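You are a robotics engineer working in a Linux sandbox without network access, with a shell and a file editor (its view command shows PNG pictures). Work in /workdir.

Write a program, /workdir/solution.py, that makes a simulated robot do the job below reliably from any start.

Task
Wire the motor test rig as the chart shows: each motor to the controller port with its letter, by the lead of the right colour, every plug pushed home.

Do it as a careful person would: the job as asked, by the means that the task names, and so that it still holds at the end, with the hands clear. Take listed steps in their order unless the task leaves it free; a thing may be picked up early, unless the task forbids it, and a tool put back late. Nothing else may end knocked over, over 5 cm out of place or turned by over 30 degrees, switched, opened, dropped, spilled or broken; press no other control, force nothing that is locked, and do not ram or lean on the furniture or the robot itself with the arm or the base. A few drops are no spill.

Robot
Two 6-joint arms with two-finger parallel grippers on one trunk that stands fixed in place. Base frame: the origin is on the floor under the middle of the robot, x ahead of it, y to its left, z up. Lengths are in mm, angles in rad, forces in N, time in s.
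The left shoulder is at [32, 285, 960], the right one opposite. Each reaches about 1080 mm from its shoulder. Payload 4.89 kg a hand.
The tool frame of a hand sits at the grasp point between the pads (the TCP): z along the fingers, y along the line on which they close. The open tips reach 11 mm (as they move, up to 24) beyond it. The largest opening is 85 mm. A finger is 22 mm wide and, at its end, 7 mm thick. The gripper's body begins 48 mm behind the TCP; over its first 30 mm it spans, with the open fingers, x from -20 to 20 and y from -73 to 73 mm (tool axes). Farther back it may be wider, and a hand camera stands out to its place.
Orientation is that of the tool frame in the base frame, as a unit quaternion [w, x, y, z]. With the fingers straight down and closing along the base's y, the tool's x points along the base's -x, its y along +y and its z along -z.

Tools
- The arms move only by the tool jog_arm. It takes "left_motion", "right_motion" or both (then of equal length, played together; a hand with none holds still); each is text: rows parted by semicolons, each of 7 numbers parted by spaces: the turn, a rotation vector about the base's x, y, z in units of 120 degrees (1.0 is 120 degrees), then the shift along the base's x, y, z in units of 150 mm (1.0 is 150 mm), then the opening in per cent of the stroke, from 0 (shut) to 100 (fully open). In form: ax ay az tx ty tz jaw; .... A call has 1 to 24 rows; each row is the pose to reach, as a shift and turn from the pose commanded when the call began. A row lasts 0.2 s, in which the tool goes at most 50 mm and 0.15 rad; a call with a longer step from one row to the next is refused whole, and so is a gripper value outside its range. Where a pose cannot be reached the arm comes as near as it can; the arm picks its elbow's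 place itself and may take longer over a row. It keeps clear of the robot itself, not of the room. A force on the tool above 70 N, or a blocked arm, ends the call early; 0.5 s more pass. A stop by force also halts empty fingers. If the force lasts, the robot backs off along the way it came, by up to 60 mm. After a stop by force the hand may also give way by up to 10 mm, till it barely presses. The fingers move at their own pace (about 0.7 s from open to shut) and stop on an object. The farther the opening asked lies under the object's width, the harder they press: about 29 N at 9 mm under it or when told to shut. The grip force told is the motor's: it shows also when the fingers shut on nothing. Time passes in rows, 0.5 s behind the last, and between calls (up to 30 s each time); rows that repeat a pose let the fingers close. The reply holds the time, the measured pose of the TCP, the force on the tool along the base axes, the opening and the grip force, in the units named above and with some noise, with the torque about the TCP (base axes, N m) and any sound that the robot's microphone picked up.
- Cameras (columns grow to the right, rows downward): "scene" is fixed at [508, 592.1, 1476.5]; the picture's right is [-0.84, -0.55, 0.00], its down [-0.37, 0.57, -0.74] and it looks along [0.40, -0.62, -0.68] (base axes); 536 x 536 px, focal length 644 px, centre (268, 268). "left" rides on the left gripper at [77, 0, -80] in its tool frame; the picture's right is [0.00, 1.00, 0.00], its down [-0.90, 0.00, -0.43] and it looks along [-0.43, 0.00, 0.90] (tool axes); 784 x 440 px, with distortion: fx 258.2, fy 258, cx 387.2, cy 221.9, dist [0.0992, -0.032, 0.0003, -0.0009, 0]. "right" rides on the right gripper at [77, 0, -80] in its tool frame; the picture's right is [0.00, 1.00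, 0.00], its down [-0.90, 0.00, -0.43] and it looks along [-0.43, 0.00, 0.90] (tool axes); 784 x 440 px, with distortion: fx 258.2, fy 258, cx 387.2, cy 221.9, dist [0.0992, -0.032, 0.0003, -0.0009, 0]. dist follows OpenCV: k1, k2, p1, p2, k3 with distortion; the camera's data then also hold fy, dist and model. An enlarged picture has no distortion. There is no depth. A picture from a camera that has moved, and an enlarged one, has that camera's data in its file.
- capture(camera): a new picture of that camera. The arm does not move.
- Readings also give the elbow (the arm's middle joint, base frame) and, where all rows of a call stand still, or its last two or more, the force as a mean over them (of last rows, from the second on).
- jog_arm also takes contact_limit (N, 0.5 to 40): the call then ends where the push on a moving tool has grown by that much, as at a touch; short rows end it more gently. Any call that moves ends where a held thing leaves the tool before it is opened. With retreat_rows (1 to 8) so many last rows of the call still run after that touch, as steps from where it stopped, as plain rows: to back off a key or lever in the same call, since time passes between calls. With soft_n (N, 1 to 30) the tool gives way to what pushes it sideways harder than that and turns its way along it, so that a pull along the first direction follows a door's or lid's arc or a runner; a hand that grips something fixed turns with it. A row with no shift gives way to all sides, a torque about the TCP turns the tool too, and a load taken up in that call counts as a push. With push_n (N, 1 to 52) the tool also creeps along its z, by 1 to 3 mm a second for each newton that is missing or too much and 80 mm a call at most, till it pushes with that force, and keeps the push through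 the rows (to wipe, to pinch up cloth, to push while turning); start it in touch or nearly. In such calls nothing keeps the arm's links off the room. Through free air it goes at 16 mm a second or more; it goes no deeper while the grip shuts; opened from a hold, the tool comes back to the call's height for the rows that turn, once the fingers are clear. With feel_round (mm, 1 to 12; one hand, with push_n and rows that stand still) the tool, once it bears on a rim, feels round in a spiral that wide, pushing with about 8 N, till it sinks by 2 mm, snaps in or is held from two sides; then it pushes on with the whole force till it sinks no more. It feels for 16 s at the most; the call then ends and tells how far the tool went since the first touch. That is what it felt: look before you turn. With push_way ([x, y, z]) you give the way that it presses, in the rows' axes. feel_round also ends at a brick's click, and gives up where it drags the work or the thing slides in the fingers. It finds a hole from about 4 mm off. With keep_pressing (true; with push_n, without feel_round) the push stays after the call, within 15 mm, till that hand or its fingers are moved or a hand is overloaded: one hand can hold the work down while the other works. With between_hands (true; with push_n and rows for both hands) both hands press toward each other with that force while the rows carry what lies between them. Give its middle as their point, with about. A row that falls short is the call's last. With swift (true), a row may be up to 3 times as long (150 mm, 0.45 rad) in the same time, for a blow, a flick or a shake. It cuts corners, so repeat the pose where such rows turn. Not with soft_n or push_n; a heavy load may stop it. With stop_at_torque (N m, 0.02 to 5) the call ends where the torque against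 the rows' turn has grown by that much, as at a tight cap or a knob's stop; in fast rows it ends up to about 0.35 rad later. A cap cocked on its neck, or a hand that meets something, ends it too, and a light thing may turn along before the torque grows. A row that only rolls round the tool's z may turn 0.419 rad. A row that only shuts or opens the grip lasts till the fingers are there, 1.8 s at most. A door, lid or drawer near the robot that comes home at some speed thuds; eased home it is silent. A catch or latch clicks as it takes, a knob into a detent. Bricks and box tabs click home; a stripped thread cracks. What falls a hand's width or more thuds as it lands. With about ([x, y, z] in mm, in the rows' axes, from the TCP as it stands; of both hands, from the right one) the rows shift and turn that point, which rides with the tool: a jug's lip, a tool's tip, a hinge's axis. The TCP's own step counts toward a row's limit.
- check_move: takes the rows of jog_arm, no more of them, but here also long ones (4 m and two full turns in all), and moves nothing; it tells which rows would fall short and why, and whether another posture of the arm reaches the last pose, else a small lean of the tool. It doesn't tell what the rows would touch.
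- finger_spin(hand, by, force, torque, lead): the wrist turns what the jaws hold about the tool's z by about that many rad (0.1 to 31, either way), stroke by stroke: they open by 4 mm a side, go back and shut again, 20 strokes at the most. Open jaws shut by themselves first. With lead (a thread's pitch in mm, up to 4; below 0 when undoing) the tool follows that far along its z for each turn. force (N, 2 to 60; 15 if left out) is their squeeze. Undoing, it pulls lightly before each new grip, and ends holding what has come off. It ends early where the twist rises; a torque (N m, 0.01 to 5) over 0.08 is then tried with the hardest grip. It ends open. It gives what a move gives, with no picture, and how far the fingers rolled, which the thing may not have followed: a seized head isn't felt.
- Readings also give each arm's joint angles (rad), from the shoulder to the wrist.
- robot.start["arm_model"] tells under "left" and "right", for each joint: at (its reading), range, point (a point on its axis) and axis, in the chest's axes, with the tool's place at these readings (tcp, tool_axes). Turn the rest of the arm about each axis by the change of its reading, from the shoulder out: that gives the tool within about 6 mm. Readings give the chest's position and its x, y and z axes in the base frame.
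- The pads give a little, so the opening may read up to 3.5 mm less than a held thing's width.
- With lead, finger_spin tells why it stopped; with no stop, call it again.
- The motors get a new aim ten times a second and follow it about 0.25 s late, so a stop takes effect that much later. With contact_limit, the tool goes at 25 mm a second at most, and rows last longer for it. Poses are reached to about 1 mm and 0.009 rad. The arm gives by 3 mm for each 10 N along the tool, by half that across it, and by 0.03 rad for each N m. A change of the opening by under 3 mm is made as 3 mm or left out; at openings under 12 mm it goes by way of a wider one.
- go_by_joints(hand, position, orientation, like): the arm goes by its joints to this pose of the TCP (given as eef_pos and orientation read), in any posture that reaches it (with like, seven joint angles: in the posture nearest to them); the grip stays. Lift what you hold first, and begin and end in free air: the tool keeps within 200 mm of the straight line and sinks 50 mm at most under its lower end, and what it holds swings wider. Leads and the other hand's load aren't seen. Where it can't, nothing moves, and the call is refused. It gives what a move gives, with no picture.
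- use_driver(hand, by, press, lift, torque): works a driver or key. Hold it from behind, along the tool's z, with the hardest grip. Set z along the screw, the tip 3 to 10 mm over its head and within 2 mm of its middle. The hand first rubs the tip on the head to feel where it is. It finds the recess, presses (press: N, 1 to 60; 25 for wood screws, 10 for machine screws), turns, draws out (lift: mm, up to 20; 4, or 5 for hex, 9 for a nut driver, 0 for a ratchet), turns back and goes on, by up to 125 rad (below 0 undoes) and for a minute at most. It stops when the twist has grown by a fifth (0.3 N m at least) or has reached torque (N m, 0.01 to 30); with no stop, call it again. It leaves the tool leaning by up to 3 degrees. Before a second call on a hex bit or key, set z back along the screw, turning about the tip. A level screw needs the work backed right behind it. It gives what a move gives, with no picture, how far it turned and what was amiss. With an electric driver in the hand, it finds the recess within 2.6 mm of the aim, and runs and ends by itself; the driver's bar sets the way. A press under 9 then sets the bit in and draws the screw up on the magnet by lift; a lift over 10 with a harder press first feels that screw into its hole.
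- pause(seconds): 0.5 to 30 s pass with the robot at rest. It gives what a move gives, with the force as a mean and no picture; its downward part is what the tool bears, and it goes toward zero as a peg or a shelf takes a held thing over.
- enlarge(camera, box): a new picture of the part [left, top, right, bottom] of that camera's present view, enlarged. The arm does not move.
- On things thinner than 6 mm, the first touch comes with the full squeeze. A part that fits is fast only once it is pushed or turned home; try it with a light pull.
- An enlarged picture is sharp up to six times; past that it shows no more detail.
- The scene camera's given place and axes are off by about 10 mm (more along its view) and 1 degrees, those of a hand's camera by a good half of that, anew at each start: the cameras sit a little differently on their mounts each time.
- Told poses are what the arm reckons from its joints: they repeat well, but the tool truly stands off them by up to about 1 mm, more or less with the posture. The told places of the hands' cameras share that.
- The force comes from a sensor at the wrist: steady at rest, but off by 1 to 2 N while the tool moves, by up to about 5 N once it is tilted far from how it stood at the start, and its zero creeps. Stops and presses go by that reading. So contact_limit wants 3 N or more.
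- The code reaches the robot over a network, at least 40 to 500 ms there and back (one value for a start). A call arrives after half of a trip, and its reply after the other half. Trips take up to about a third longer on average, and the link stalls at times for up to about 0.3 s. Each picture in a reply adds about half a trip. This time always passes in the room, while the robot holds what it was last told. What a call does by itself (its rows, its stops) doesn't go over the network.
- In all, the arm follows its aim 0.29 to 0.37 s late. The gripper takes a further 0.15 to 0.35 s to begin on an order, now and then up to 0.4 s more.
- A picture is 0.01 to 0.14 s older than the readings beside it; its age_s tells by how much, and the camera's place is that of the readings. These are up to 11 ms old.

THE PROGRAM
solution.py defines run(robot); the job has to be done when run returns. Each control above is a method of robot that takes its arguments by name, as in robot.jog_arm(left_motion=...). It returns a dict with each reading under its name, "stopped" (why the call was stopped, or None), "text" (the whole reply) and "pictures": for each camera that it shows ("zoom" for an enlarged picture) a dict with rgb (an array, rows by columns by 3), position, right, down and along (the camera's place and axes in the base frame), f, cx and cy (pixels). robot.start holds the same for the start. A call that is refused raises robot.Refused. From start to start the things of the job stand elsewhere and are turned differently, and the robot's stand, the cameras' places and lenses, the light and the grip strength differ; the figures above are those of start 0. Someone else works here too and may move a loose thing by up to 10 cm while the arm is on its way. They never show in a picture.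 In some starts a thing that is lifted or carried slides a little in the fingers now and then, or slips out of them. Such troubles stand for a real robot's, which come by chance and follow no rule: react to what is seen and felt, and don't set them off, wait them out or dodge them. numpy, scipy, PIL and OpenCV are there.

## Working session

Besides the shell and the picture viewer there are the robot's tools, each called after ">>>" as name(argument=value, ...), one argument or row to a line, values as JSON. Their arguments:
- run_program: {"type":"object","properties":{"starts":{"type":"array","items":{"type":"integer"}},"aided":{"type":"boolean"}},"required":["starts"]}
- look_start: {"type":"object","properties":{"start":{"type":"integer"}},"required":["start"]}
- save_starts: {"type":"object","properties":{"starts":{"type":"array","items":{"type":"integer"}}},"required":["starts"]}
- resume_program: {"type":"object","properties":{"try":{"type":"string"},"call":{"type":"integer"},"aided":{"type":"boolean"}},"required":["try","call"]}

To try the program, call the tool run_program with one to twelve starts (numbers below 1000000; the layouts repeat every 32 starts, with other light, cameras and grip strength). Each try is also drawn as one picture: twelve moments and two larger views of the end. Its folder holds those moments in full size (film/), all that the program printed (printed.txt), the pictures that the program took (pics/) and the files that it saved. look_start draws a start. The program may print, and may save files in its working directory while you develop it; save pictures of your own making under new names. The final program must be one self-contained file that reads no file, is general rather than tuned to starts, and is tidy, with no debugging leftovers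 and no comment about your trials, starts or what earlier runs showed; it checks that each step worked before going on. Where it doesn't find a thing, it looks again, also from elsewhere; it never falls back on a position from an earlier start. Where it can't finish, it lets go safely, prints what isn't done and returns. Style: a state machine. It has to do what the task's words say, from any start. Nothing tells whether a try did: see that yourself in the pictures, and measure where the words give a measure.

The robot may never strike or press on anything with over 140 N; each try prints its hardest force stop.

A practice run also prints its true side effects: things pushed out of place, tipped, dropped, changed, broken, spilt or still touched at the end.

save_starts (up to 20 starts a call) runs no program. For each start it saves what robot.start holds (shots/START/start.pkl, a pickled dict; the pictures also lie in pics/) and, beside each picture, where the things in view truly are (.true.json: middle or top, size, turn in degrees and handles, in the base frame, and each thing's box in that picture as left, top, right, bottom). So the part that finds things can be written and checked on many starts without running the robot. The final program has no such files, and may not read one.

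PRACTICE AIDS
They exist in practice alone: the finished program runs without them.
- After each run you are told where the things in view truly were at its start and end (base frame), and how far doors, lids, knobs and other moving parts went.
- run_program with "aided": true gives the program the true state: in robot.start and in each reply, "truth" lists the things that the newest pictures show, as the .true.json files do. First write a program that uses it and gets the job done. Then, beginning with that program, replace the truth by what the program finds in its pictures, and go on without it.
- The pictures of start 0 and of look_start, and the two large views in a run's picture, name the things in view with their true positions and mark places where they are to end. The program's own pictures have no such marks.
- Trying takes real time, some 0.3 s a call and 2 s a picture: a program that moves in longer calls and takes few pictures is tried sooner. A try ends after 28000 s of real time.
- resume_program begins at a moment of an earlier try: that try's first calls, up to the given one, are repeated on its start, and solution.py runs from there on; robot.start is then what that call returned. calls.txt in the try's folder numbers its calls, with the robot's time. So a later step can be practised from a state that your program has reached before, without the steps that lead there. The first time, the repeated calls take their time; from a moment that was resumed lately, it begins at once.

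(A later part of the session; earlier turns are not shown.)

```bash
cd /workdir && sed -n 1,420p src/h_job.py
```

```text
# ---------------------------------------------------------------- the job

CORD_OPENING = 15.0
MOST_SETBACKS = 7  # in the survey, or with one lead, before it is given up


def first_of(options, allowed):
    """The cheapest of some (cost, choice) pairs that is allowed."""
    for _, choice in sorted(options, key=lambda option: option[0]):
        if allowed(choice):
            return choice
    raise Setback("the arms have no pose for this step")


def outward(hand, point):
    """The azimuth in which an arm reaches out to a point."""
    return azimuth(point - MIRROR[hand] @ SHOULDER)


def crosswise(lean):
    """The right tool's axes for holding a cord up so that its long end leaves toward the left."""
    return turn(heading(-70 * DEG) * lean) @ leaning(-105 * DEG, 5 * DEG)


def curling(point, toward, tilt):
    """A plug whose cord leaves it tilted from the vertical toward an azimuth, and curls on that way."""
    return Pose(point, axes(-math.cos(tilt) * Z - math.sin(tilt) * heading(toward), heading(toward)))


def cord_above(point, height):
    """Balls round a cord that hangs down to a point."""
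    return np.array([[*(point + Z * h), 25 + 0.2 * h] for h in np.arange(0, max(height, 120), 30)])


class Job:
    """The state machine. Each state is a method that returns the next one, or raises a Setback."""

    def __init__(self, robot):
        self.hands = Hands(robot)
        self.room = Room(self.hands)
        self.letters = None   # of the ports and of the motors
        self.wiring = {}      # colour: (index of its port, index of its motor) in SOCKETS
        self.todo = []        # colours, the next one first
        self.filled = set()   # sockets with a plug snapped home
        self.seen_at = {}     # colour: where that lead last lay
        self.colour = self.bench = self.lead = None   # the lead in hand, its bench map and its trace there
        self.held = {}        # hand: the pose of the plug in its fingers, in the tool's frame
        self.tries = collections.Counter()

    @property
    def rig(self):
        return self.room.rig

    @property
    def yaw(self):
        return azimuth(self.rig.R[:, 0])

    def again(self, what):
        """Count one more try of something with the present lead. Returns how many that makes."""
        self.tries[self.colour, what] += 1
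        return self.tries[self.colour, what]

    # ------------------------------------------------------------ survey

    def find_rig(self):
        hands = self.hands
        hands.opening["left"] = STROKE
        for x, y, z, lean in ((620, 250, 1030, 20), (540, 250, 1080, 16), (660, 330, 1080, 24), (640, 130, 1080, 20),
                              (560, 470, 1080, 20)):
            hands.move("left", Pose([x, y, z], leaning(0, lean * DEG)), rest=2)
            rig = spot_rig(hands.look("left", np.array([x + 170, y, BENCH_HEIGHT + 50]), 640))
            if rig is not None:
                self.room.rig = rig
                return self.measure_rig
        raise Setback("could not find the rig")

    def measure_rig(self):
        hands, room = self.hands, self.room
        middle = self.rig.to_world([30, 0, 56])
        farther = 15 * (self.again("measure") - 1)
        views = [("left", room.look_from("left", middle, self.yaw + toward * DEG, lean * DEG, distance + farther, 330, 0))
                 for toward, lean, distance in ((0, 20, 240), (55, 5, 220), (-55, 5, 220), (-90, 20, 230), (0, 35, 300))]
        room.travel("left", room.home("left").shifted(100 * Y))
        views += [("right", room.look_from("right", middle, toward * DEG, lean * DEG, distance + farther, 340, 5 * DEG))
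                  for toward, lean, distance in ((55, 22, 330), (20, 25, 380))]
        room.travel("right", room.home("right"))
        room.rig, hands.mount = calibrate(views, self.rig)
        for hand in HANDS:
            hands.white[hand] = hands.white[hand] / WHITE * socket_white([v for h, v in views if h == hand], self.rig)
        if self.wiring:
            return self.clear_rig
        self.letters = read_rig([view for _, view in views], self.rig)
        return self.study_chart

    def study_chart(self):
        for toward, lean, distance, aside in ((0, 62, 470, -70), (-10, 50, 560, -70), (10, 62, 560, 60),
                                              (-20, 62, 560, -200)):
            view = self.room.look_from("left", self.rig.p + [260, aside, 180], toward * DEG, lean * DEG, distance, 760)
            try:
                colours, self.room.chart = read_chart(view)
            except Setback:
                continue
            ports, motors = self.letters
            self.wiring = {c: (ports.index(letter), 5 + motors.index(letter)) for letter, c in colours.items()}
            # The left hand comes at the motors from the left, so they are wired from right to left.
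            self.todo = sorted(self.wiring, key=lambda c: -self.wiring[c][1])
            return self.clear_rig
        raise Setback("could not read the chart")

    # ------------------------------------------------------------ leads on the bench

    def bench_map(self, hand, centre, distance):
        centre = np.r_[centre[:2], self.rig.p[2]]
        view = self.room.look_from(hand, centre, 0.6 * outward(hand, centre), 4 * DEG, distance, 1.8 * distance, 14 * DEG)
        return BenchMap(view, centre, self.rig, self.room.chart)

    def find_lead(self, hand):
        """Make a bench map that shows the present lead well, and trace the lead in it."""
        colour = self.colour
        self.hands.opening[hand] = STROKE
        places = [(self.seen_at[colour], 330)] if colour in self.seen_at else []
        places += [(self.rig.p + [x, y, 0], 440) for x, y in ((60, -290), (60, -480), (150, -400), (-30, -330),
                                                             (60, -700), (-40, -60), (150, -100))]
        for centre, distance in places:
            for _ in range(3):
                self.bench = self.bench_map(hand, centre, distance)
                leads = {c: self.bench.lead(c) for c in self.todo}
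                self.seen_at.update({c: lead.spots.mean(0) for c, lead in leads.items() if lead})
                self.lead = leads[colour]
                if self.lead is None:
                    break
                if self.lead.score > 200 or norm((self.seen_at[colour] - centre)[:2]) < 35:
                    print("lead", round(self.lead.score), self.lead.pinned)  #dbg
                    return
                centre, distance = self.seen_at[colour], 330
        raise Setback(f"could not find the {colour} lead")

    def cord_grip(self, spot, course, lean):
        """The tool pose with the fingers' lowest corners on the bench beside a cord."""
        R = leaning(course, lean)
        return Pose(np.r_[spot[:2], self.rig.p[2]] - R @ [11 * np.sign(lean), 0, TIP]
                    - 3 * np.sign(lean) * heading(course), R)

    def plan_pick(self, hand):
        """A spot on the cord, near a plug and clear of other things, and the tool pose that takes it."""
        bench, options = self.bench, []
        for spot, course, straight, length in list(zip(*self.lead[:4]))[::3]:
            if spot[0] > bench.edge + 18 and length > 13:
                cost = (900 * bench.crowding(spot, course) + 120 * (1 - straight) + 12 * abs(wrap(course - 0.3))
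                        + max(0, length - 70) + max(0, length - 110) + 2 * max(0, 40 - length)
                        + 70 * bench.crossed(self.colour, spot, course, length)
                        + max(0, self.rig.to_local(spot)[1] + 215))
                options += [(cost + 2.2 * abs(lean), (spot, course, lean * DEG))
                            for lean in (0, 10, 20, 30, 38, -10, -20, -30)]

        def allowed(choice):
            pose = self.cord_grip(*choice)
            return (min(ease(hand, pose), ease(hand, pose.shifted(45 * Z))) > 0.05
                    and self.room.clearance(hand, pose.shifted(4 * Z), CORD_OPENING) > 2.5)

        choice = first_of(options, allowed)
        return choice[0], self.cord_grip(*choice)

    def grip_cord(self, hand, spot, pose):
        hands = self.hands
        hands.opening[hand] = CORD_OPENING
        self.room.travel(hand, pose.shifted(45 * Z), rest=2)
        view, across = hands.look(hand, spot, 160), pose.R[:, 1]
        strip = lead_map(view.sample(sheet(spot, across, cross(Z, across), 80, 80, 1.0)), self.colour, 1.0)
        profile = strip[35:46, 32:49].mean(0)
        if profile.max() < 0.35:
            raise Setback(f"the {self.colour} lead is no longer where it was")
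        weights = profile ** 2 * (np.abs(np.arange(17) - profile.argmax()) < 4)
        pose = pose.shifted(across * (weights @ np.arange(-8, 9) / weights.sum()))
        hands.move(hand, pose.shifted(11 * Z), speed=90.0)
        if not hands.feel(hand, pose.shifted(-8 * Z)):
            raise Setback("the fingers did not meet the bench")
        print("touch", hands.aim[hand].p[2] - pose.p[2], "lean", math.acos(-pose.R[2, 2]) / DEG, self.rig.to_local(spot))  #dbg
        hands.move(hand, hands.aim[hand].shifted(0.7 * Z))
        if not 1.2 < hands.jaws(hand, 0.0) < 5.0:
            hands.jaws(hand, CORD_OPENING)
            raise Setback(f"the fingers missed the {self.colour} cord")

    def lay_down(self, hand):
        """Lay the lead that a hand holds out flat on the freest strip of the bench, and let go."""
        hands, room, bench = self.hands, self.room, self.bench
        unfit, options = bench.unfit(self.colour), []
        for x, y, swing in itertools.product(range(-40, 141, 20), range(-220, -560, -30), range(-120, 121, 15)):
            end = self.rig.p + [x, y, 0]
            course = outward(hand, end) + swing * DEG + math.pi * (hand in self.held)
            strip = sheet(end - 105 * heading(course), heading(course), heading(course + math.pi / 2), 360, 64, 8.0)
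            cost = 500 * sample(unfit, bench.cells(strip)).mean() + 0.1 * abs(swing) + max(0, norm(end - SHOULDER) - 860)
            options += [(cost + 0.2 * lean, (end, outward(hand, end) + np.clip(swing, -60, 60) * DEG, lean * DEG, course))
                        for lean in (10, 25, 40)]

        def way(end, toward, lean, course):
            low = self.cord_grip(end, toward, lean).shifted(14 * Z)
            return [low.shifted(height * (Z - 0.95 * heading(course))) for height in (255, 170, 85, 0)]

        high, *_, low = way(*first_of(options, lambda choice: all(
            ease(hand, pose) > 0.08 and room.clearance(hand, pose, 35) > 6 for pose in way(*choice))))
        print("lay", self.rig.to_local(high.p), self.rig.to_local(low.p), min(o[0] for o in options))  #dbg
        room.travel(hand, high, speed=100.0, rest=4)
        hands.move(hand, low, speed=80.0)
        self.release(hand, 35.0)
        self.seen_at[self.colour] = (high.p + low.p) / 2
        room.travel(hand, room.home(hand))

    def clear_rig(self):
        """Before any wiring is in the way: see whether the rig stands on a lead."""
        pinned = []
        for centre in ([130, -170, 0], [30, -200, 0]):
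            bench = self.bench_map("left", self.rig.to_world(centre), 330)
            leads = {colour: bench.lead(colour) for colour in self.todo}
            pinned += [(colour, bench, lead) for colour, lead in leads.items() if lead and lead.pinned]
        if pinned:
            self.colour, self.bench, self.lead = max(pinned, key=lambda found: found[2].score)
            if self.again("draw") <= 2:
                return self.draw_out
        self.room.travel("left", self.room.home("left"))
        return self.choose_lead

    def draw_out(self):
        """The left hand pulls a lead away from the rig, slantwise so that the rig is neither dragged nor lifted."""
        hands, room = self.hands, self.room
        spot, start = self.plan_pick("left")
        ends = [(y - 0.5 * x + lean, self.rig.to_world([x, y, 190]), lean * DEG)
                for x, y, lean in itertools.product((150, 110, 70, 30), (-340, -310), (20, 30, 40, 50))]
        end = first_of([(cost, Pose(point, leaning(outward("left", point), lean))) for cost, point, lean in ends],
                       lambda pose: room.clearance("left", pose, 0) > 30
                       and all(ease("left", start.toward(pose, share)) > 0.05 for share in np.linspace(0.1, 1, 10)))
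        self.bench = self.bench_map("left", self.rig.p + [10, -300, 0], 480)
        self.grip_cord("left", spot, start)
        if hands.feel("left", end, 22.0):
            self.release("left", CORD_OPENING)
            raise Setback(f"the {self.colour} lead does not come free")
        self.lay_down("left")
        return self.choose_lead if self.filled else self.find_rig

    def choose_lead(self):
        if not self.todo:
            return self.inspect
        self.colour = self.todo[0]
        self.find_lead("right")
        return self.pick_cord

    def pick_cord(self):
        try:
            spot, pose = self.plan_pick("right")
        except Setback:
            if self.again("draw") > 3:
                raise
            self.room.travel("right", self.room.home("right"))
            return self.draw_out
        self.grip_cord("right", spot, pose)
        self.hands.move("right", self.hands.aim["right"].shifted(45 * Z), speed=90.0)
        return self.lift_lead

    def lift_lead(self):
        """Hold the cord up crosswise, so that the hanging plug shows a broad face to the robot."""
        options = [(lean + 0.2 * abs(y + 80), Pose([self.rig.p[0] + 15, y, self.rig.p[2] + 350], crosswise(lean * DEG)))
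                   for lean in (12, 20, 28) for y in (-80, -110)]
        self.room.travel("right", first_of(options, lambda pose: ease("right", pose) > 0.15), speed=120.0)
        if not self.hands.holds("right"):
            raise Setback(f"the {self.colour} cord slipped from the fingers")
        return self.unhook

    def unhook(self):
        """If another lead's loop hangs on the lifted plug, lower the plug and walk it out between that lead's legs."""
        hands, room, level = self.hands, self.room, self.rig.p[2]
        hands.opening["left"] = 60.0
        for step in range(4 if len(self.todo) > 1 else 0):
            top = hands.aim["right"]
            middle = np.r_[top.p[:2] + [15, 40], level + 90]
            views = [room.look_from("left", middle, toward * DEG, 30 * DEG, 370, 640, 8 * DEG, cord_above(middle, 260))
                     for toward in (-10, -70)[::1 if step % 2 == 0 else -1]]
            points = middle + np.mgrid[-130:130:4, -130:130:4, -66:top.p[2] - middle[2] - 60:4].reshape(3, -1).T
            hooked = hooked_lead(views, self.colour, self.todo[1:], points, level + 3)
            if not len(hooked):
                return self.lift_lead if step and self.again("unhook") < 4 else self.take_first
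            slope = np.cov(hooked.T)[2, :2]
            way, drop = -unit([*slope, 0]), np.clip(hooked[:, 2].max() - level - 55, 0, 75)
            print("hooked", len(hooked), slope / hooked[:, 2].var(), hooked[:, 2].max() - level, drop)  #dbg
            room.travel("left", room.home("left"))
            goals = [(-far, Pose(top.p + far * way - drop * Z, crosswise(lean * DEG)))
                     for far in (110, 80, 50, 0) for lean in (20, 30, 40)]
            hands.move("right", first_of(goals, lambda pose: ease("right", pose) > 0.08
                                         and room.clearance("right", pose) > 30), speed=100.0, rest=4)
        if len(self.todo) > 1:
            raise Setback(f"another lead hangs on the {self.colour} one")
        return self.take_first

    # ------------------------------------------------------------ from hand to hand

    def sight_plug(self, hand, expected, viewpoints, distance, reach, fingers=()):
        """Find a plug that the other hand holds up, from two viewpoints (azimuth, lean) or more."""
        middle = expected.to_world(PLUG_MIDDLE)
        cord = cord_above(middle, self.hands.aim[OTHER[hand]].p[2] - middle[2])
        sightings = []
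        for n, (toward, lean) in enumerate(np.radians(viewpoints)):
            wide = n > 2
            view = self.room.look_from(hand, middle, toward, lean, distance + 60 * wide,
                                       460 if wide else 110 + 3.5 * reach, 8 * DEG, cord)
            sightings.append(Sighting(view, self.colour, middle, fingers))
            for other in sightings[-2::-1][:2]:
                fit, merit = find_plug([other, sightings[-1]], expected, reach if n < 2 else 100)
                print("plug fit", merit, fit and (fit.agreement, fit.slips.ravel()))  #dbg
                if merit > 1.1:
                    print("plug", desc(fit.plug.shifted(-expected.p)))  #dbg
                    return fit, [other, sightings[-1]]
        raise Setback(f"could not find the {self.colour} plug")

    def free_grip(self, hand, plug, grips, gap, other, least=0.0):
        """The plug's frame, as it is or flipped, and the first of the grips on it that the arm can take; or None."""
        for grip, frame in itertools.product(grips, (plug, plug @ FLIP)):
            if all(ease(hand, pose) > 0.05 and self.room.clearance(hand, pose, gap, other) > least
                   for pose in (frame @ grip, (frame @ grip).backed(50))):
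                return frame, grip
        return None

    def grasp_plug(self, hand, fit, sightings, grip, width, gap):
        """Come up to a plug with the fingers that far apart, look once more, and close them on it."""
        hands, plug = self.hands, fit.plug
        hands.opening[hand] = gap
        cord = np.array([[*plug.to_world([0, 0, -d]), 8] for d in (0, 15, 35, 55)])
        self.room.travel(hand, (plug @ grip).backed(50), cord, rest=2)
        close = Sighting(hands.look(hand, plug.to_world(PLUG_MIDDLE), 60), self.colour, plug.p, sightings[0].fingers)
        plug, _, agreement = polish(sightings + [close], fit, (2.0, 1.2, 0.7, 0.5))
        print("close fit", agreement, plug.p - fit.plug.p, turn_between(fit.plug.R, plug.R) / DEG)  #dbg
        if agreement[-1] < 0.3:
            raise Setback(f"the {self.colour} plug is not where it was seen")
        hands.settle(hand, plug @ grip)
        if not width - 3.5 < hands.jaws(hand, 0.0) < width + 1.2:
            print("gap", hands.gap(hand))  #dbg
            self.release(hand, gap)
            raise Setback(f"the fingers did not close squarely on the {self.colour} plug")
        print("gap", hands.gap(hand))  #dbg
        held = squared(hands.measured(hand).inverse() @ plug, Y)
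        self.held[hand] = held.shifted(-held.to_world(PLUG_MIDDLE)[1] * Y)

    def release(self, hand, gap):
        """Open a hand and draw it back."""
        hands = self.hands
        hands.jaws(hand, gap)
        self.held.pop(hand, None)
        hands.move(hand, first_of([(-far, hands.aim[hand].backed(far)) for far in (70, 50, 30)],
                                  lambda pose: ease(hand, pose) > 0), speed=100.0)

    def take_hanging(self, hand, expected, viewpoints, distance, reach, grips):
        """Take a hanging plug by its narrow faces; the other hand swings it round if it faces the wrong way."""
        hands, room, holder, gap = self.hands, self.room, OTHER[hand], PLUG_WIDE + 20
        hands.opening[hand] = 60.0
        for _ in range(3):
            fit, sightings = self.sight_plug(hand, expected, viewpoints, distance, reach)
            found = self.free_grip(hand, fit.plug, grips, gap, room.other_arm(hand))
            if found:
                return self.grasp_plug(hand, fit._replace(plug=found[0]), sightings, found[1], PLUG_WIDE, gap)

            def swung(pose, spin, shift):
                return pose.turned(Z * spin * DEG, fit.plug.p).shifted(shift)

            def allowed(swing):
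                top = swung(hands.aim[holder], *swing)
                return ease(holder, top) > 0.08 and room.clearance(holder, top) > 30 and all(
                    self.free_grip(hand, swung(fit.plug, swing[0] + stray, swing[1]), grips, gap,
                                   arm_balls(holder, top, hands.gap(holder)), 5.0) for stray in (0, -12, 12))

            shifts = [np.array(v) for v in itertools.product((0, -50), (0, -50), (0, 50))]
            swing = first_of([(abs(spin) + 0.3 * norm(v), (spin, v)) for spin in range(-105, 106, 15) for v in shifts],
                             allowed)
            print("swing", swing)  #dbg
            room.travel(hand, room.home(hand))
            room.travel(holder, swung(hands.aim[holder], *swing), speed=120.0)
            expected = swung(fit.plug, *swing)
        raise Setback(f"the {self.colour} plug does not hang so that it can be taken")

    def take_first(self):
        """The left hand takes the plug that hangs from the right one."""
        top = self.hands.aim["right"]
        ahead = azimuth(-top.R[:, 0])
        self.take_hanging("left", curling(top.p - 40 * heading(ahead) - 195 * Z, ahead, -12 * DEG),
                          [(-70, 32), (-10, 30), (-45, 25), (-100, 30), (15, 25)], 270, 36,
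                          [plug_grip(slant * DEG, Y) for slant in (36, 42)])
        return self.let_hang

    def let_hang(self):
        """The right hand lets go, and the left one holds the lead out with the other plug hanging."""
        hands, room, rig = self.hands, self.room, self.rig
        aside = min(rig.p[1] - 280, 10)
        options = [(abs(tilt - 50) + 0.3 * abs(x - 50) + 0.1 * abs(y - aside),
                    curling([rig.p[0] + x, y, rig.p[2] + 430], 150 * DEG, tilt * DEG) @ self.held["left"].inverse())
                   for tilt in (50, 58, 66) for x in (50, 35, 20) for y in (aside, aside + 30)]
        hang = first_of(options, lambda pose: ease("left", pose) > 0.2)
        if hands.holds("right"):
            options = [(abs(lean - 30) + far, Pose(hang.p + [-45, -far, -130], crosswise(lean * DEG)))
                       for lean in (30, 40, 50) for far in (120, 140, 160, 180)]
            room.together(hang, first_of(options, lambda pose: room.pair_clearance(hang, pose) > 10), speed=120.0)
            hands.jaws("right", 45.0)
            self.held.pop("right", None)
            hands.move("right", hands.aim["right"].shifted([-30, -70, 30]))
        else:
            room.travel("left", hang, speed=120.0)
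        return self.pinch_second

    def pinch_second(self):
        """The right hand takes the hanging plug by its nose, and leaves the body free for the left one."""
        top = self.hands.aim["left"] @ self.held["left"]
        toward = azimuth(top.R[:, 0])
        self.take_hanging("right", curling(top.p + 65 * heading(toward) - 235 * Z, toward + math.pi, -8 * DEG),
                          [(50, 24), (-15, 24), (90, 26), (20, 30), (70, 35)], 300, 45,
                          [nose_grip(slant * DEG) for slant in (12, 17, 22)])
        return self.plug_motor

    # ------------------------------------------------------------ into the sockets

    def seat(self, socket, height=0.0):
        """The left tool's pose with its plug so high over a socket: by ports from the front, by motors from the left."""
        poses = [self.rig @ Pose(SOCKETS[socket] + height * Z, axes(-Z, side * X)) @ self.held["left"].inverse()
```

```bash
cd /workdir && sed -n 420,610p src/h_job.py; cat src/e_room.py; cat src/dev.py src/main.py
```

```text
        poses = [self.rig @ Pose(SOCKETS[socket] + height * Z, axes(-Z, side * X)) @ self.held["left"].inverse()
                 for side in (-1, 1)]
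        return max(poses, key=lambda pose: pose.R[:, 2] @ self.rig.R @ (X if socket < 5 else -Y))

    def offer_pose(self, left_poses):
        """Where the right hand holds the second plug, ahead of the rig, while the left hand is at the motor."""
        held, room, motor = self.held["right"], self.room, self.wiring[self.colour][1]
        options = []
        for ahead, aside, toward, lean in itertools.product((-70, -90), (-110, -140, -80), (80, 90, 70), (68, 76, 84)):
            R = leaning(toward * DEG, lean * DEG)
            plug = Pose(self.rig.to_world([ahead, SOCKETS[motor, 1] + aside, 105]), R @ held.R)
            options.append((abs(ahead + 70) + abs(aside + 110) + abs(toward - 80) + lean, plug @ held.inverse()))

        def allowed(pose):
            plug = pose @ held
            take = plug @ plug_grip(48 * DEG, -X * np.sign(plug.R[0, 0]))
            return (all(room.pair_clearance(left, pose.shifted(rise * Z)) > 8 for left, rise in left_poses)
                    and all(ease("left", p) > 0.08 and room.clearance("left", p, 30) > 10 for p in (take, take.backed(50))))

        return first_of(options, allowed)

    def check_rig(self, socket):
        """Bring the rig's frame up to date from where the left hand is, and from beside that if need be."""
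        hands = self.hands
        for shift, width in ((None, 300), ([-25, 25, 15], 450), ([0, -40, 0], 450)):
            if shift is not None:
                hands.move("left", hands.aim["left"].shifted(shift), rest=2)
            view = hands.look("left", self.rig.to_world(SOCKETS[socket]), width)
            rig, seen = track_rig(view, self.rig, [k for k in range(10) if k not in self.filled])
            print("rig", rig.p - self.rig.p, (azimuth(rig.R[:, 0]) - self.yaw) / DEG, np.array(seen))  #dbg
            moved, self.room.rig = norm(rig.p - self.rig.p), rig
            if socket in seen and moved < 8:
                return

    def push_home(self, socket):
        hands = self.hands
        hands.settle("left", self.seat(socket, BLADE + 3))
        for force, spiral in ((18, 5), (30, 2), (42, 2), (52, 2)):
            hands.play({"left": [hands.aim["left"]] * 3}, push_n=force, push_way=[0, 0, -1], feel_round=spiral)
            print("pushed", force, self.rig.to_local((hands.measured("left") @ self.held["left"]).p) - SOCKETS[socket], said(self)[:-1])  #dbg
            if hands.heard("snap"):
                self.filled.add(socket)
                return
        raise Setback(f"the {self.colour} plug did not snap home")

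    def let_go(self, width, way, far):
        """The left hand leaves a plug in its socket, feeling its way out from between the cords."""
        hands = self.hands
        hands.jaws("left", width + 11)
        del self.held["left"]
        if hands.feel("left", hands.aim["left"].shifted(45 * way)):
            raise Setback("the fingers caught on something")
        hands.move("left", hands.aim["left"].shifted(far * way), speed=80.0)

    def plug_motor(self):
        hands, room = self.hands, self.room
        motor = self.wiring[self.colour][1]
        high = first_of(enumerate(self.seat(motor, 130).shifted(-back * X) for back in (0, 20, 40, 60)),
                        lambda pose: ease("left", pose) > 0.1)
        room.together(high, self.offer_pose([(high, 50), (self.seat(motor, 25), 0)]).shifted(50 * Z), speed=120.0, rest=2)
        self.check_rig(motor)
        room.together(self.seat(motor, 25), self.offer_pose([(self.seat(motor, 25), 0)]), speed=80.0, rest=1)
        self.push_home(motor)
        self.let_go(PLUG_WIDE, unit(Z - hands.aim["left"].R[:, 2]), 120)
        hands.opening["left"] = 45.0
        hands.move("left", hands.aim["left"].shifted(-200 * X))
        return self.take_second

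    def take_second(self):
        """The left hand takes the plug that the right one offers by its broad faces."""
        hands, room, gap = self.hands, self.room, PLUG_THIN + 11
        hands.opening["left"] = 45.0
        fit, sightings = self.sight_plug("left", hands.measured("right") @ self.held["right"],
                                         [(-70, 36), (-10, 36), (-45, 25), (-90, 30), (10, 20)], 250, 12,
                                         finger_boxes(hands.measured("right"), PLUG_WIDE))
        grip = plug_grip(48 * DEG, -X * np.sign(fit.plug.R[0, 0]), 4.5)
        if not self.free_grip("left", fit.plug, [grip], gap, room.other_arm("left"), -8.0):
            raise Setback(f"the left hand cannot get at the {self.colour} plug")
        self.grasp_plug("left", fit, sightings, grip, PLUG_THIN, gap)
        self.release("right", 28.0)
        room.travel("right", room.home("right"))
        return self.plug_port

    def plug_port(self):
        hands, port = self.hands, self.wiring[self.colour][0]
        high = self.seat(port, 60)
        hands.move("left", high.turned(self.rig.R[:, 1] * 20 * DEG, high.p).shifted(self.rig.R @ [-60, -18, 0]),
                   speed=100.0, rest=2)
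        self.check_rig(port)
        hands.move("left", self.seat(port, 18).shifted(-25 * self.rig.R[:, 0]), speed=80.0)
        hands.move("left", self.seat(port, 15), speed=60.0, rest=1)
        self.push_home(port)
        self.todo.remove(self.colour)
        self.let_go(PLUG_THIN, -hands.aim["left"].R[:, 2], 100)
        self.room.travel("left", self.room.home("left"))
        return self.choose_lead

    def inspect(self):
        """Look over the wiring, and take the hands clear."""
        for toward, lean in ((0, 12), (-50, 8), (30, 20)):
            self.room.look_from("left", self.rig.to_world([30, 0, 70]), self.yaw + toward * DEG, lean * DEG, 430, 420)
        self.room.travel("left", self.room.home("left"))
        return None

    # ------------------------------------------------------------ setbacks

    def recover(self):
        """Go on from what the hands hold now."""
        hands, room = self.hands, self.room
        hands.wait(0.5)
        self.held = {hand: plug for hand, plug in self.held.items() if hands.holds(hand)}
        tries = self.again("recover")
        if not self.wiring:
            return self.find_rig if tries < MOST_SETBACKS else None
        for hand in HANDS:
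            if not hands.holds(hand):
                self.withdraw(hand)
        holding = [hand for hand in HANDS if hands.holds(hand)]
        port, motor = self.wiring[self.colour or self.todo[0]]
        if motor in self.filled and port not in self.filled:
            if "left" in self.held and tries < MOST_SETBACKS:
                if "right" in holding:
                    self.release("right", 28.0)
                    room.travel("right", room.home("right"))
                hands.move("left", hands.aim["left"].shifted(20 * Z), speed=60.0)
                return self.plug_port
            if "right" in self.held and tries < MOST_SETBACKS:
                return self.take_second
            return self.give_up
        if "left" in self.held and self.again("hang") % 3:
            hands.move("left", hands.aim["left"].shifted(25 * Z), speed=60.0)
            if "right" in self.held:
                self.release("right", 35.0)
                room.travel("right", room.home("right"))
            return self.let_hang
        if holding == ["right"] and not self.held and self.again("lift") % 2:
            return self.lift_lead
        if len(holding) == 2:
            self.release("right", 35.0)
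            room.travel("right", room.home("right"))
        if holding:
            self.lay_down(holding[0])
        if tries >= MOST_SETBACKS:
            return self.give_up
        return self.choose_lead if self.filled else self.find_rig

    def withdraw(self, hand):
        """Take an empty hand out of the way."""
        hands, room = self.hands, self.room
        if norm(hands.aim[hand].p - room.home(hand).p) > 120:
            if room.clearance(hand, hands.aim[hand], other=room.other_arm(hand)) < 40:
                self.release(hand, max(hands.gap(hand), CORD_OPENING))
            room.travel(hand, room.home(hand))

    def give_up(self):
        """Let go of the present lead and go on to the next."""
        for hand in HANDS:
            if self.hands.holds(hand):
                self.release(hand, self.hands.gap(hand) + 12)
            self.withdraw(hand)
        if self.colour in self.todo:
            self.todo.remove(self.colour)
        return self.choose_lead

    def report(self):
        if not self.wiring:
            print("Not done: the rig and the chart could not be read.")
        for colour, sockets in self.wiring.items():
            for socket, name in zip(sockets, ("port", "motor")):
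                if socket not in self.filled:
                    print(f"Not done: the {colour} lead is not in its {name}.")


def run(robot):
    job = Job(robot)
    state, setbacks = job.find_rig, 0
    while state is not None:
        try:
            state = state()
        except Setback as setback:
            print(f"{state.__name__}: {setback}")
            setbacks += 1
            state = job.recover if setbacks < 6 * MOST_SETBACKS else None
    job.report()


# ---------------------------------------------------------------- keeping clear

class Room:
    """What the arms must keep clear of: the bench, the rig, the chart and each other."""

    def __init__(self, hands):
        self.hands, self.rig, self.chart = hands, None, None

    def boxes(self):
        rig = self.rig
        out = [(rig @ Pose(middle, np.eye(3)), half) for middle, half in RIG_BOXES]
        out.append((Pose([rig.p[0] + 360, 0, rig.p[2] - 25], np.eye(3)), (500, 1500, 25)))
        if self.chart is None:
            out.append((Pose(rig.p + [350, -80, 170], np.eye(3)), (150, 260, 170)))
        else:
            out.append((self.chart @ CHART_SHEET[0], CHART_SHEET[1]))
            out.append((Pose(np.r_[self.chart.p[:2] + [60, 0], rig.p[2] + 40], np.eye(3)), (110, 212, 40)))
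        return out

    def clearance(self, hand, pose, gap=None, other=None, first=0):
        """Least distance of an arm (from its first ball on) to the room and to the other arm's balls."""
        balls = arm_balls(hand, pose, self.hands.opening[hand] if gap is None else gap)
        if balls is None:
            return -100.0
        room = min(room_to_box(balls[first:], frame, half) for frame, half in self.boxes())
        return room if other is None else min(room, room_between(balls, other))

    def other_arm(self, hand):
        other = OTHER[hand]
        return arm_balls(other, self.hands.aim[other], self.hands.opening[other], self.hands.joints(other))

    def way_clearance(self, hand, stops, extra):
        other, least = np.vstack([self.other_arm(hand), extra]), np.inf
        q = self.hands.joints(hand)
        for start, goal in zip(stops, stops[1:]):
            if joints_for(hand, goal) is None:
                return -100.0
            way = route(hand, start, goal, q)
            q = joints_for(hand, goal)
            least = min([least] + [self.clearance(hand, way(s), other=other) for s in np.linspace(0, 1, 11)[1:]])
        return least

    def travel(self, hand, goal, avoid=np.zeros((0, 4)), **options):
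        """Move one hand to a goal, by a detour if the straight way comes too near to something."""
        start = self.hands.aim[hand]
        other = np.vstack([self.other_arm(hand), avoid])
        wanted = min(25.0, self.clearance(hand, goal, other=other) - 3,
                     max(self.clearance(hand, start, other=other) - 3, 2.0))
        middle = start.toward(goal, 0.5)
        outward = Y if hand == "left" else -Y
        detours = [[], [goal.backed(70)], [start.backed(70)], [start.backed(70), goal.backed(70)]]
        detours += [[middle.shifted(v)] for v in (100 * Z, -120 * X, 100 * Z - 120 * X, 150 * outward - 80 * X)]
        detours += [[start.shifted(v), goal.shifted(v)] for v in (100 * Z - 60 * X, -150 * X)]
        detours += [[start.backed(70), self.home(hand), goal.backed(70)], [self.home(hand)]]
        best, most = None, 0.0
        for detour in detours:
            clear = self.way_clearance(hand, [start] + detour + [goal], avoid)
            if clear > most:
                best, most = detour, clear
            if best is not None and most >= wanted:
                break
        if best is None:
            raise Setback(f"the {hand} arm has no free way")
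        for stop in best:
            self.hands.move(hand, stop, speed=options.get("speed", 220.0))
        self.hands.move(hand, goal, **options)

    def pair_clearance(self, left, right):
        """Least distance of both arms to the room and to each other at these two poses."""
        if min(ease("left", left), ease("right", right)) < 0.03:
            return -100.0
        balls = arm_balls("right", right, self.hands.opening["right"])
        return min(self.clearance("left", left, other=balls), self.clearance("right", right))

    def together(self, left, right, **options):
        """Move both hands at once, over a raised middle if the straight ways come too near to something."""
        hands = self.hands
        start = (hands.aim["left"], hands.aim["right"])
        wanted = min(15.0, self.pair_clearance(left, right) - 3, max(self.pair_clearance(*start) - 3, 2.0))
        middle = [a.toward(b, 0.5) for a, b in zip(start, (left, right))]
        best, most = None, 0.0
        for shifts in ([], [(-60 * X, -60 * X)], [(50 * Z - 50 * X,) * 2], [(-40 * X, -40 * X - 50 * Y)], [(-130 * X,) * 2]):
            stops = [start] + [[p.shifted(v) for p, v in zip(middle, pair)] for pair in shifts] + [(left, right)]
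            clear = min(self.pair_clearance(a[0].toward(b[0], s), a[1].toward(b[1], s))
                        for a, b in zip(stops, stops[1:]) for s in np.linspace(0, 1, 9)[1:])
            if clear > most:
                best, most = stops[1:], clear
            if best is not None and most >= wanted:
                break
        if best is None:
            raise Setback("the two arms have no free way")
        for stop in best:
            hands.go(*stop, **options)

    def home(self, hand):
        if hand == "left":
            return Pose([self.rig.p[0] - 200, 400, self.rig.p[2] + 290], leaning(0, 20 * DEG))
        return Pose([self.rig.p[0] - 200, -300, self.rig.p[2] + 290], leaning(0.2, 20 * DEG))

    def look_from(self, hand, target, toward, lean, distance, width, above=12 * DEG, avoid=np.zeros((0, 4))):
        """A picture of a target from the free viewpoint that is most like the one asked for."""
        other = np.vstack([self.other_arm(hand), avoid])
        changes = itertools.product((0, 8, -8, 16, -16, 24, 34), (0, 12, -12, 25, -25, 40, -40), (0, 30, 70, 130))
        for tilt, swing, back in sorted(changes, key=lambda c: abs(c[0]) + abs(c[1]) + 0.3 * c[2]):
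            pose = viewpoint(target, toward + swing * DEG, lean + tilt * DEG, distance + back, above)
            if ease(hand, pose) > 0.06 and self.clearance(hand, pose, other=other) > 25:
                self.travel(hand, pose, avoid, rest=2)
                return self.hands.look(hand, target, width)
        raise Setback(f"the {hand} camera has no free viewpoint")


def desc(p): return f"p={p.p} tilt={math.acos(np.clip(-p.R[2,2],-1,1))/DEG:.1f} nose={p.R[:,2]} wide_az={azimuth(p.R[:,0])/DEG:.1f}"
# ---- hooks
import pickle, time, os
_T0 = time.time()
_N = [0]
TAG = ['']
np.set_printoptions(precision=2, suppress=True, linewidth=200)
say = print
def print(*a, file=None):
    with open('log.txt', 'a') as f: say(*a, file=file or f)
_look = Hands.look
def _save(name, obj):
    pickle.dump(obj, open(name, 'wb'))
def _dlook(self, hand, target, width):
    v = _look(self, hand, target, width)
    _N[0] += 1
    v.n = _N[0]
    import sys
    tag = sys._getframe(1).f_code.co_name
    rec = dict(n=v.n, tag=tag, note=TAG[0], hand=hand, jpg=cv2.imencode('.png', np.clip(v.rgb * self.white[hand] / WHITE + .5, 0, 255).astype(np.uint8)[:, :, ::-1])[1], white=self.white[hand], f=v.f, centre=v.centre, told=(v.told.p, v.told.R), pose=(v.pose.p, v.pose.R),
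               tools={h: (self.measured(h).p, self.measured(h).R, self.gap(h)) for h in HANDS}, target=np.array(target), clock=self.reply['clock'])
    _save('v%03d.pkl' % v.n, rec)
    return v
Hands.look = _dlook
_play = Hands.play
def _dplay(self, paths, **o):
    import sys
    r = _play(self, paths, **o)
    with open('moves.txt', 'a') as f:
        fr = sys._getframe(1); names = []
        while fr and len(names) < 4: names.append(fr.f_code.co_name); fr = fr.f_back
        for h in paths:
            print('#%d' % CALLS[0], '%.1f' % self.reply['clock'], 'rt%.0f' % (time.time() - _T0), '<'.join(names), h, len(paths[h]), paths[h][-1].p.round(1), self.measured(h).p, 'F', self.force(h), 'gap', self.gap(h), o or '', r or '',
              [l for l in self.reply['text'].split('\n') if not l.startswith(('left', 'right', 'chest', 'clock'))] or '', file=f)
    return r
Hands.play = _dplay

CALLS = [0]
RESUME = None
KEEP_BENCH = [False]
class _Counted:
    def __init__(self, robot): self._r = robot; self.start = robot.start; self.Refused = robot.Refused
    def __getattr__(self, name):
        f = getattr(self._r, name)
        def g(**k):
            r = f(**k)
            CALLS[0] += 1
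            return r
        return g
class _P(pickle.Pickler):
    def persistent_id(self, o):
        if isinstance(o, _Counted): return 'robot'
        if isinstance(o, type) and globals().get(o.__name__) is o: return 'C' + o.__name__
class _U(pickle.Unpickler):
    def persistent_load(self, k): return _ROBOT[0] if k == 'robot' else globals()[k[1:]]
_ROBOT = [None]
def _checkpoint(job, name):
    import copy, io, zlib
    j = copy.copy(job); h = j.hands = copy.copy(job.hands); j.lead = None; j.bench = job.bench if name not in ('choose_lead', 'find_rig') and KEEP_BENCH[0] else None
    h.reply = {k: v for k, v in h.reply.items() if k not in ('pictures', 'truth')}
    h.lens = {k: dict(v, rgb=np.zeros(v['rgb'].shape[:2] + (0,))) for k, v in h.lens.items()}
    j.room = copy.copy(j.room); j.room.hands = h
    b = io.BytesIO(); _P(b, 1).dump((j, name, CALLS[0], _N[0]))
    open('state_%03d_%s.bin' % (CALLS[0], name), 'wb').write(zlib.compress(b.getvalue()))
def begin(robot):
    import io, zlib
    robot = _ROBOT[0] = _Counted(robot)
    if RESUME is None:
        job = Job(robot); return job, job.find_rig
    job, name, CALLS[0], _N[0] = min((_U(io.BytesIO(zlib.decompress(r))).load() for r in RESUME), key=lambda s: sum(norm(np.subtract(robot.start[h + '_eef_pos'], s[0].hands.reply[h + '_eef_pos'])) for h in HANDS) + abs(robot.start['clock'] - s[0].hands.reply['clock']))
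    print('resumed', name, np.array(robot.start.get('left_eef_pos', [0, 0, 0])) - job.hands.reply['left_eef_pos'], np.array(robot.start.get('right_eef_pos', [0, 0, 0])) - job.hands.reply['right_eef_pos'])
    return job, getattr(job, name)
def truth_of(job, cam='left'):
    t = job.hands.robot.capture(camera=cam).get('truth') or []
    return [(x['centre'], x.get('yaw'), x.get('tilt')) for x in (t['things'] if isinstance(t, dict) else t) if x['name'] == job.colour + ' plug']
PEEK = []
def peek(job, name, width=620):
    robot = job.hands.robot
    s = job.__dict__.get('scene')
    if s is None:
        s = robot.capture(camera='scene')['pictures']['scene']; s = job.scene = {k: v for k, v in s.items() if k != 'rgb'}
    d = job.rig.to_world([10, -90, 170]) - s['position']
    v = np.array([d @ s['right'], d @ s['down'], d @ s['along']])
    c = v[:2] / v[2] * s['f'] + [s['cx'], s['cy']]; h = min(width / 2 * s['f'] / v[2], 267)
    c = np.clip(c, h, 536 - h)
    p = robot.enlarge(camera='scene', box=[int(x) for x in (*(c - h), *(c + h))])['pictures']['zoom']
    cv2.imwrite('peek_%03d_%s.jpg' % (CALLS[0], name), p['rgb'][:, :, ::-1])
def steps(job, state, until=None):
    while state is not None and state.__name__ != until:
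        TAG[0] = job.colour
        _checkpoint(job, state.__name__)
        print('--', state.__name__, job.colour, 'call', CALLS[0], 'pic', _N[0] + 1, 't', job.hands.reply['clock'])
        name = state.__name__
        state = state()
        if name in PEEK: peek(job, name)
    if state is not None: _checkpoint(job, state.__name__)
    return state
def resync(job, robot):
    h = job.hands; h.reply = robot.start
    for k in HANDS: h.aim[k] = h.measured(k)
def said(job): return [l[:90] for l in job.hands.reply["text"].split("\n") if not l.startswith(("left", "right", "chest", "clock"))]

PEEK += ['plug_port', 'draw_out']
def run(robot):
    import traceback
    job, state = begin(robot)
    n = 0
    while state is not None:
        try:
            state = steps(job, state)
        except Setback as e:
            tb = [f.name for f in traceback.extract_tb(e.__traceback__)][2:]
            print('SETBACK', job.colour, tb, e); say('SETBACK', CALLS[0], job.colour, '>'.join(tb[:3]), e)
            peek(job, 'fail'); n += 1
            state = job.recover if n < 6 else None
    say('filled', len(job.filled), 'todo', job.todo, 'real', round(time.time() - _T0))
```

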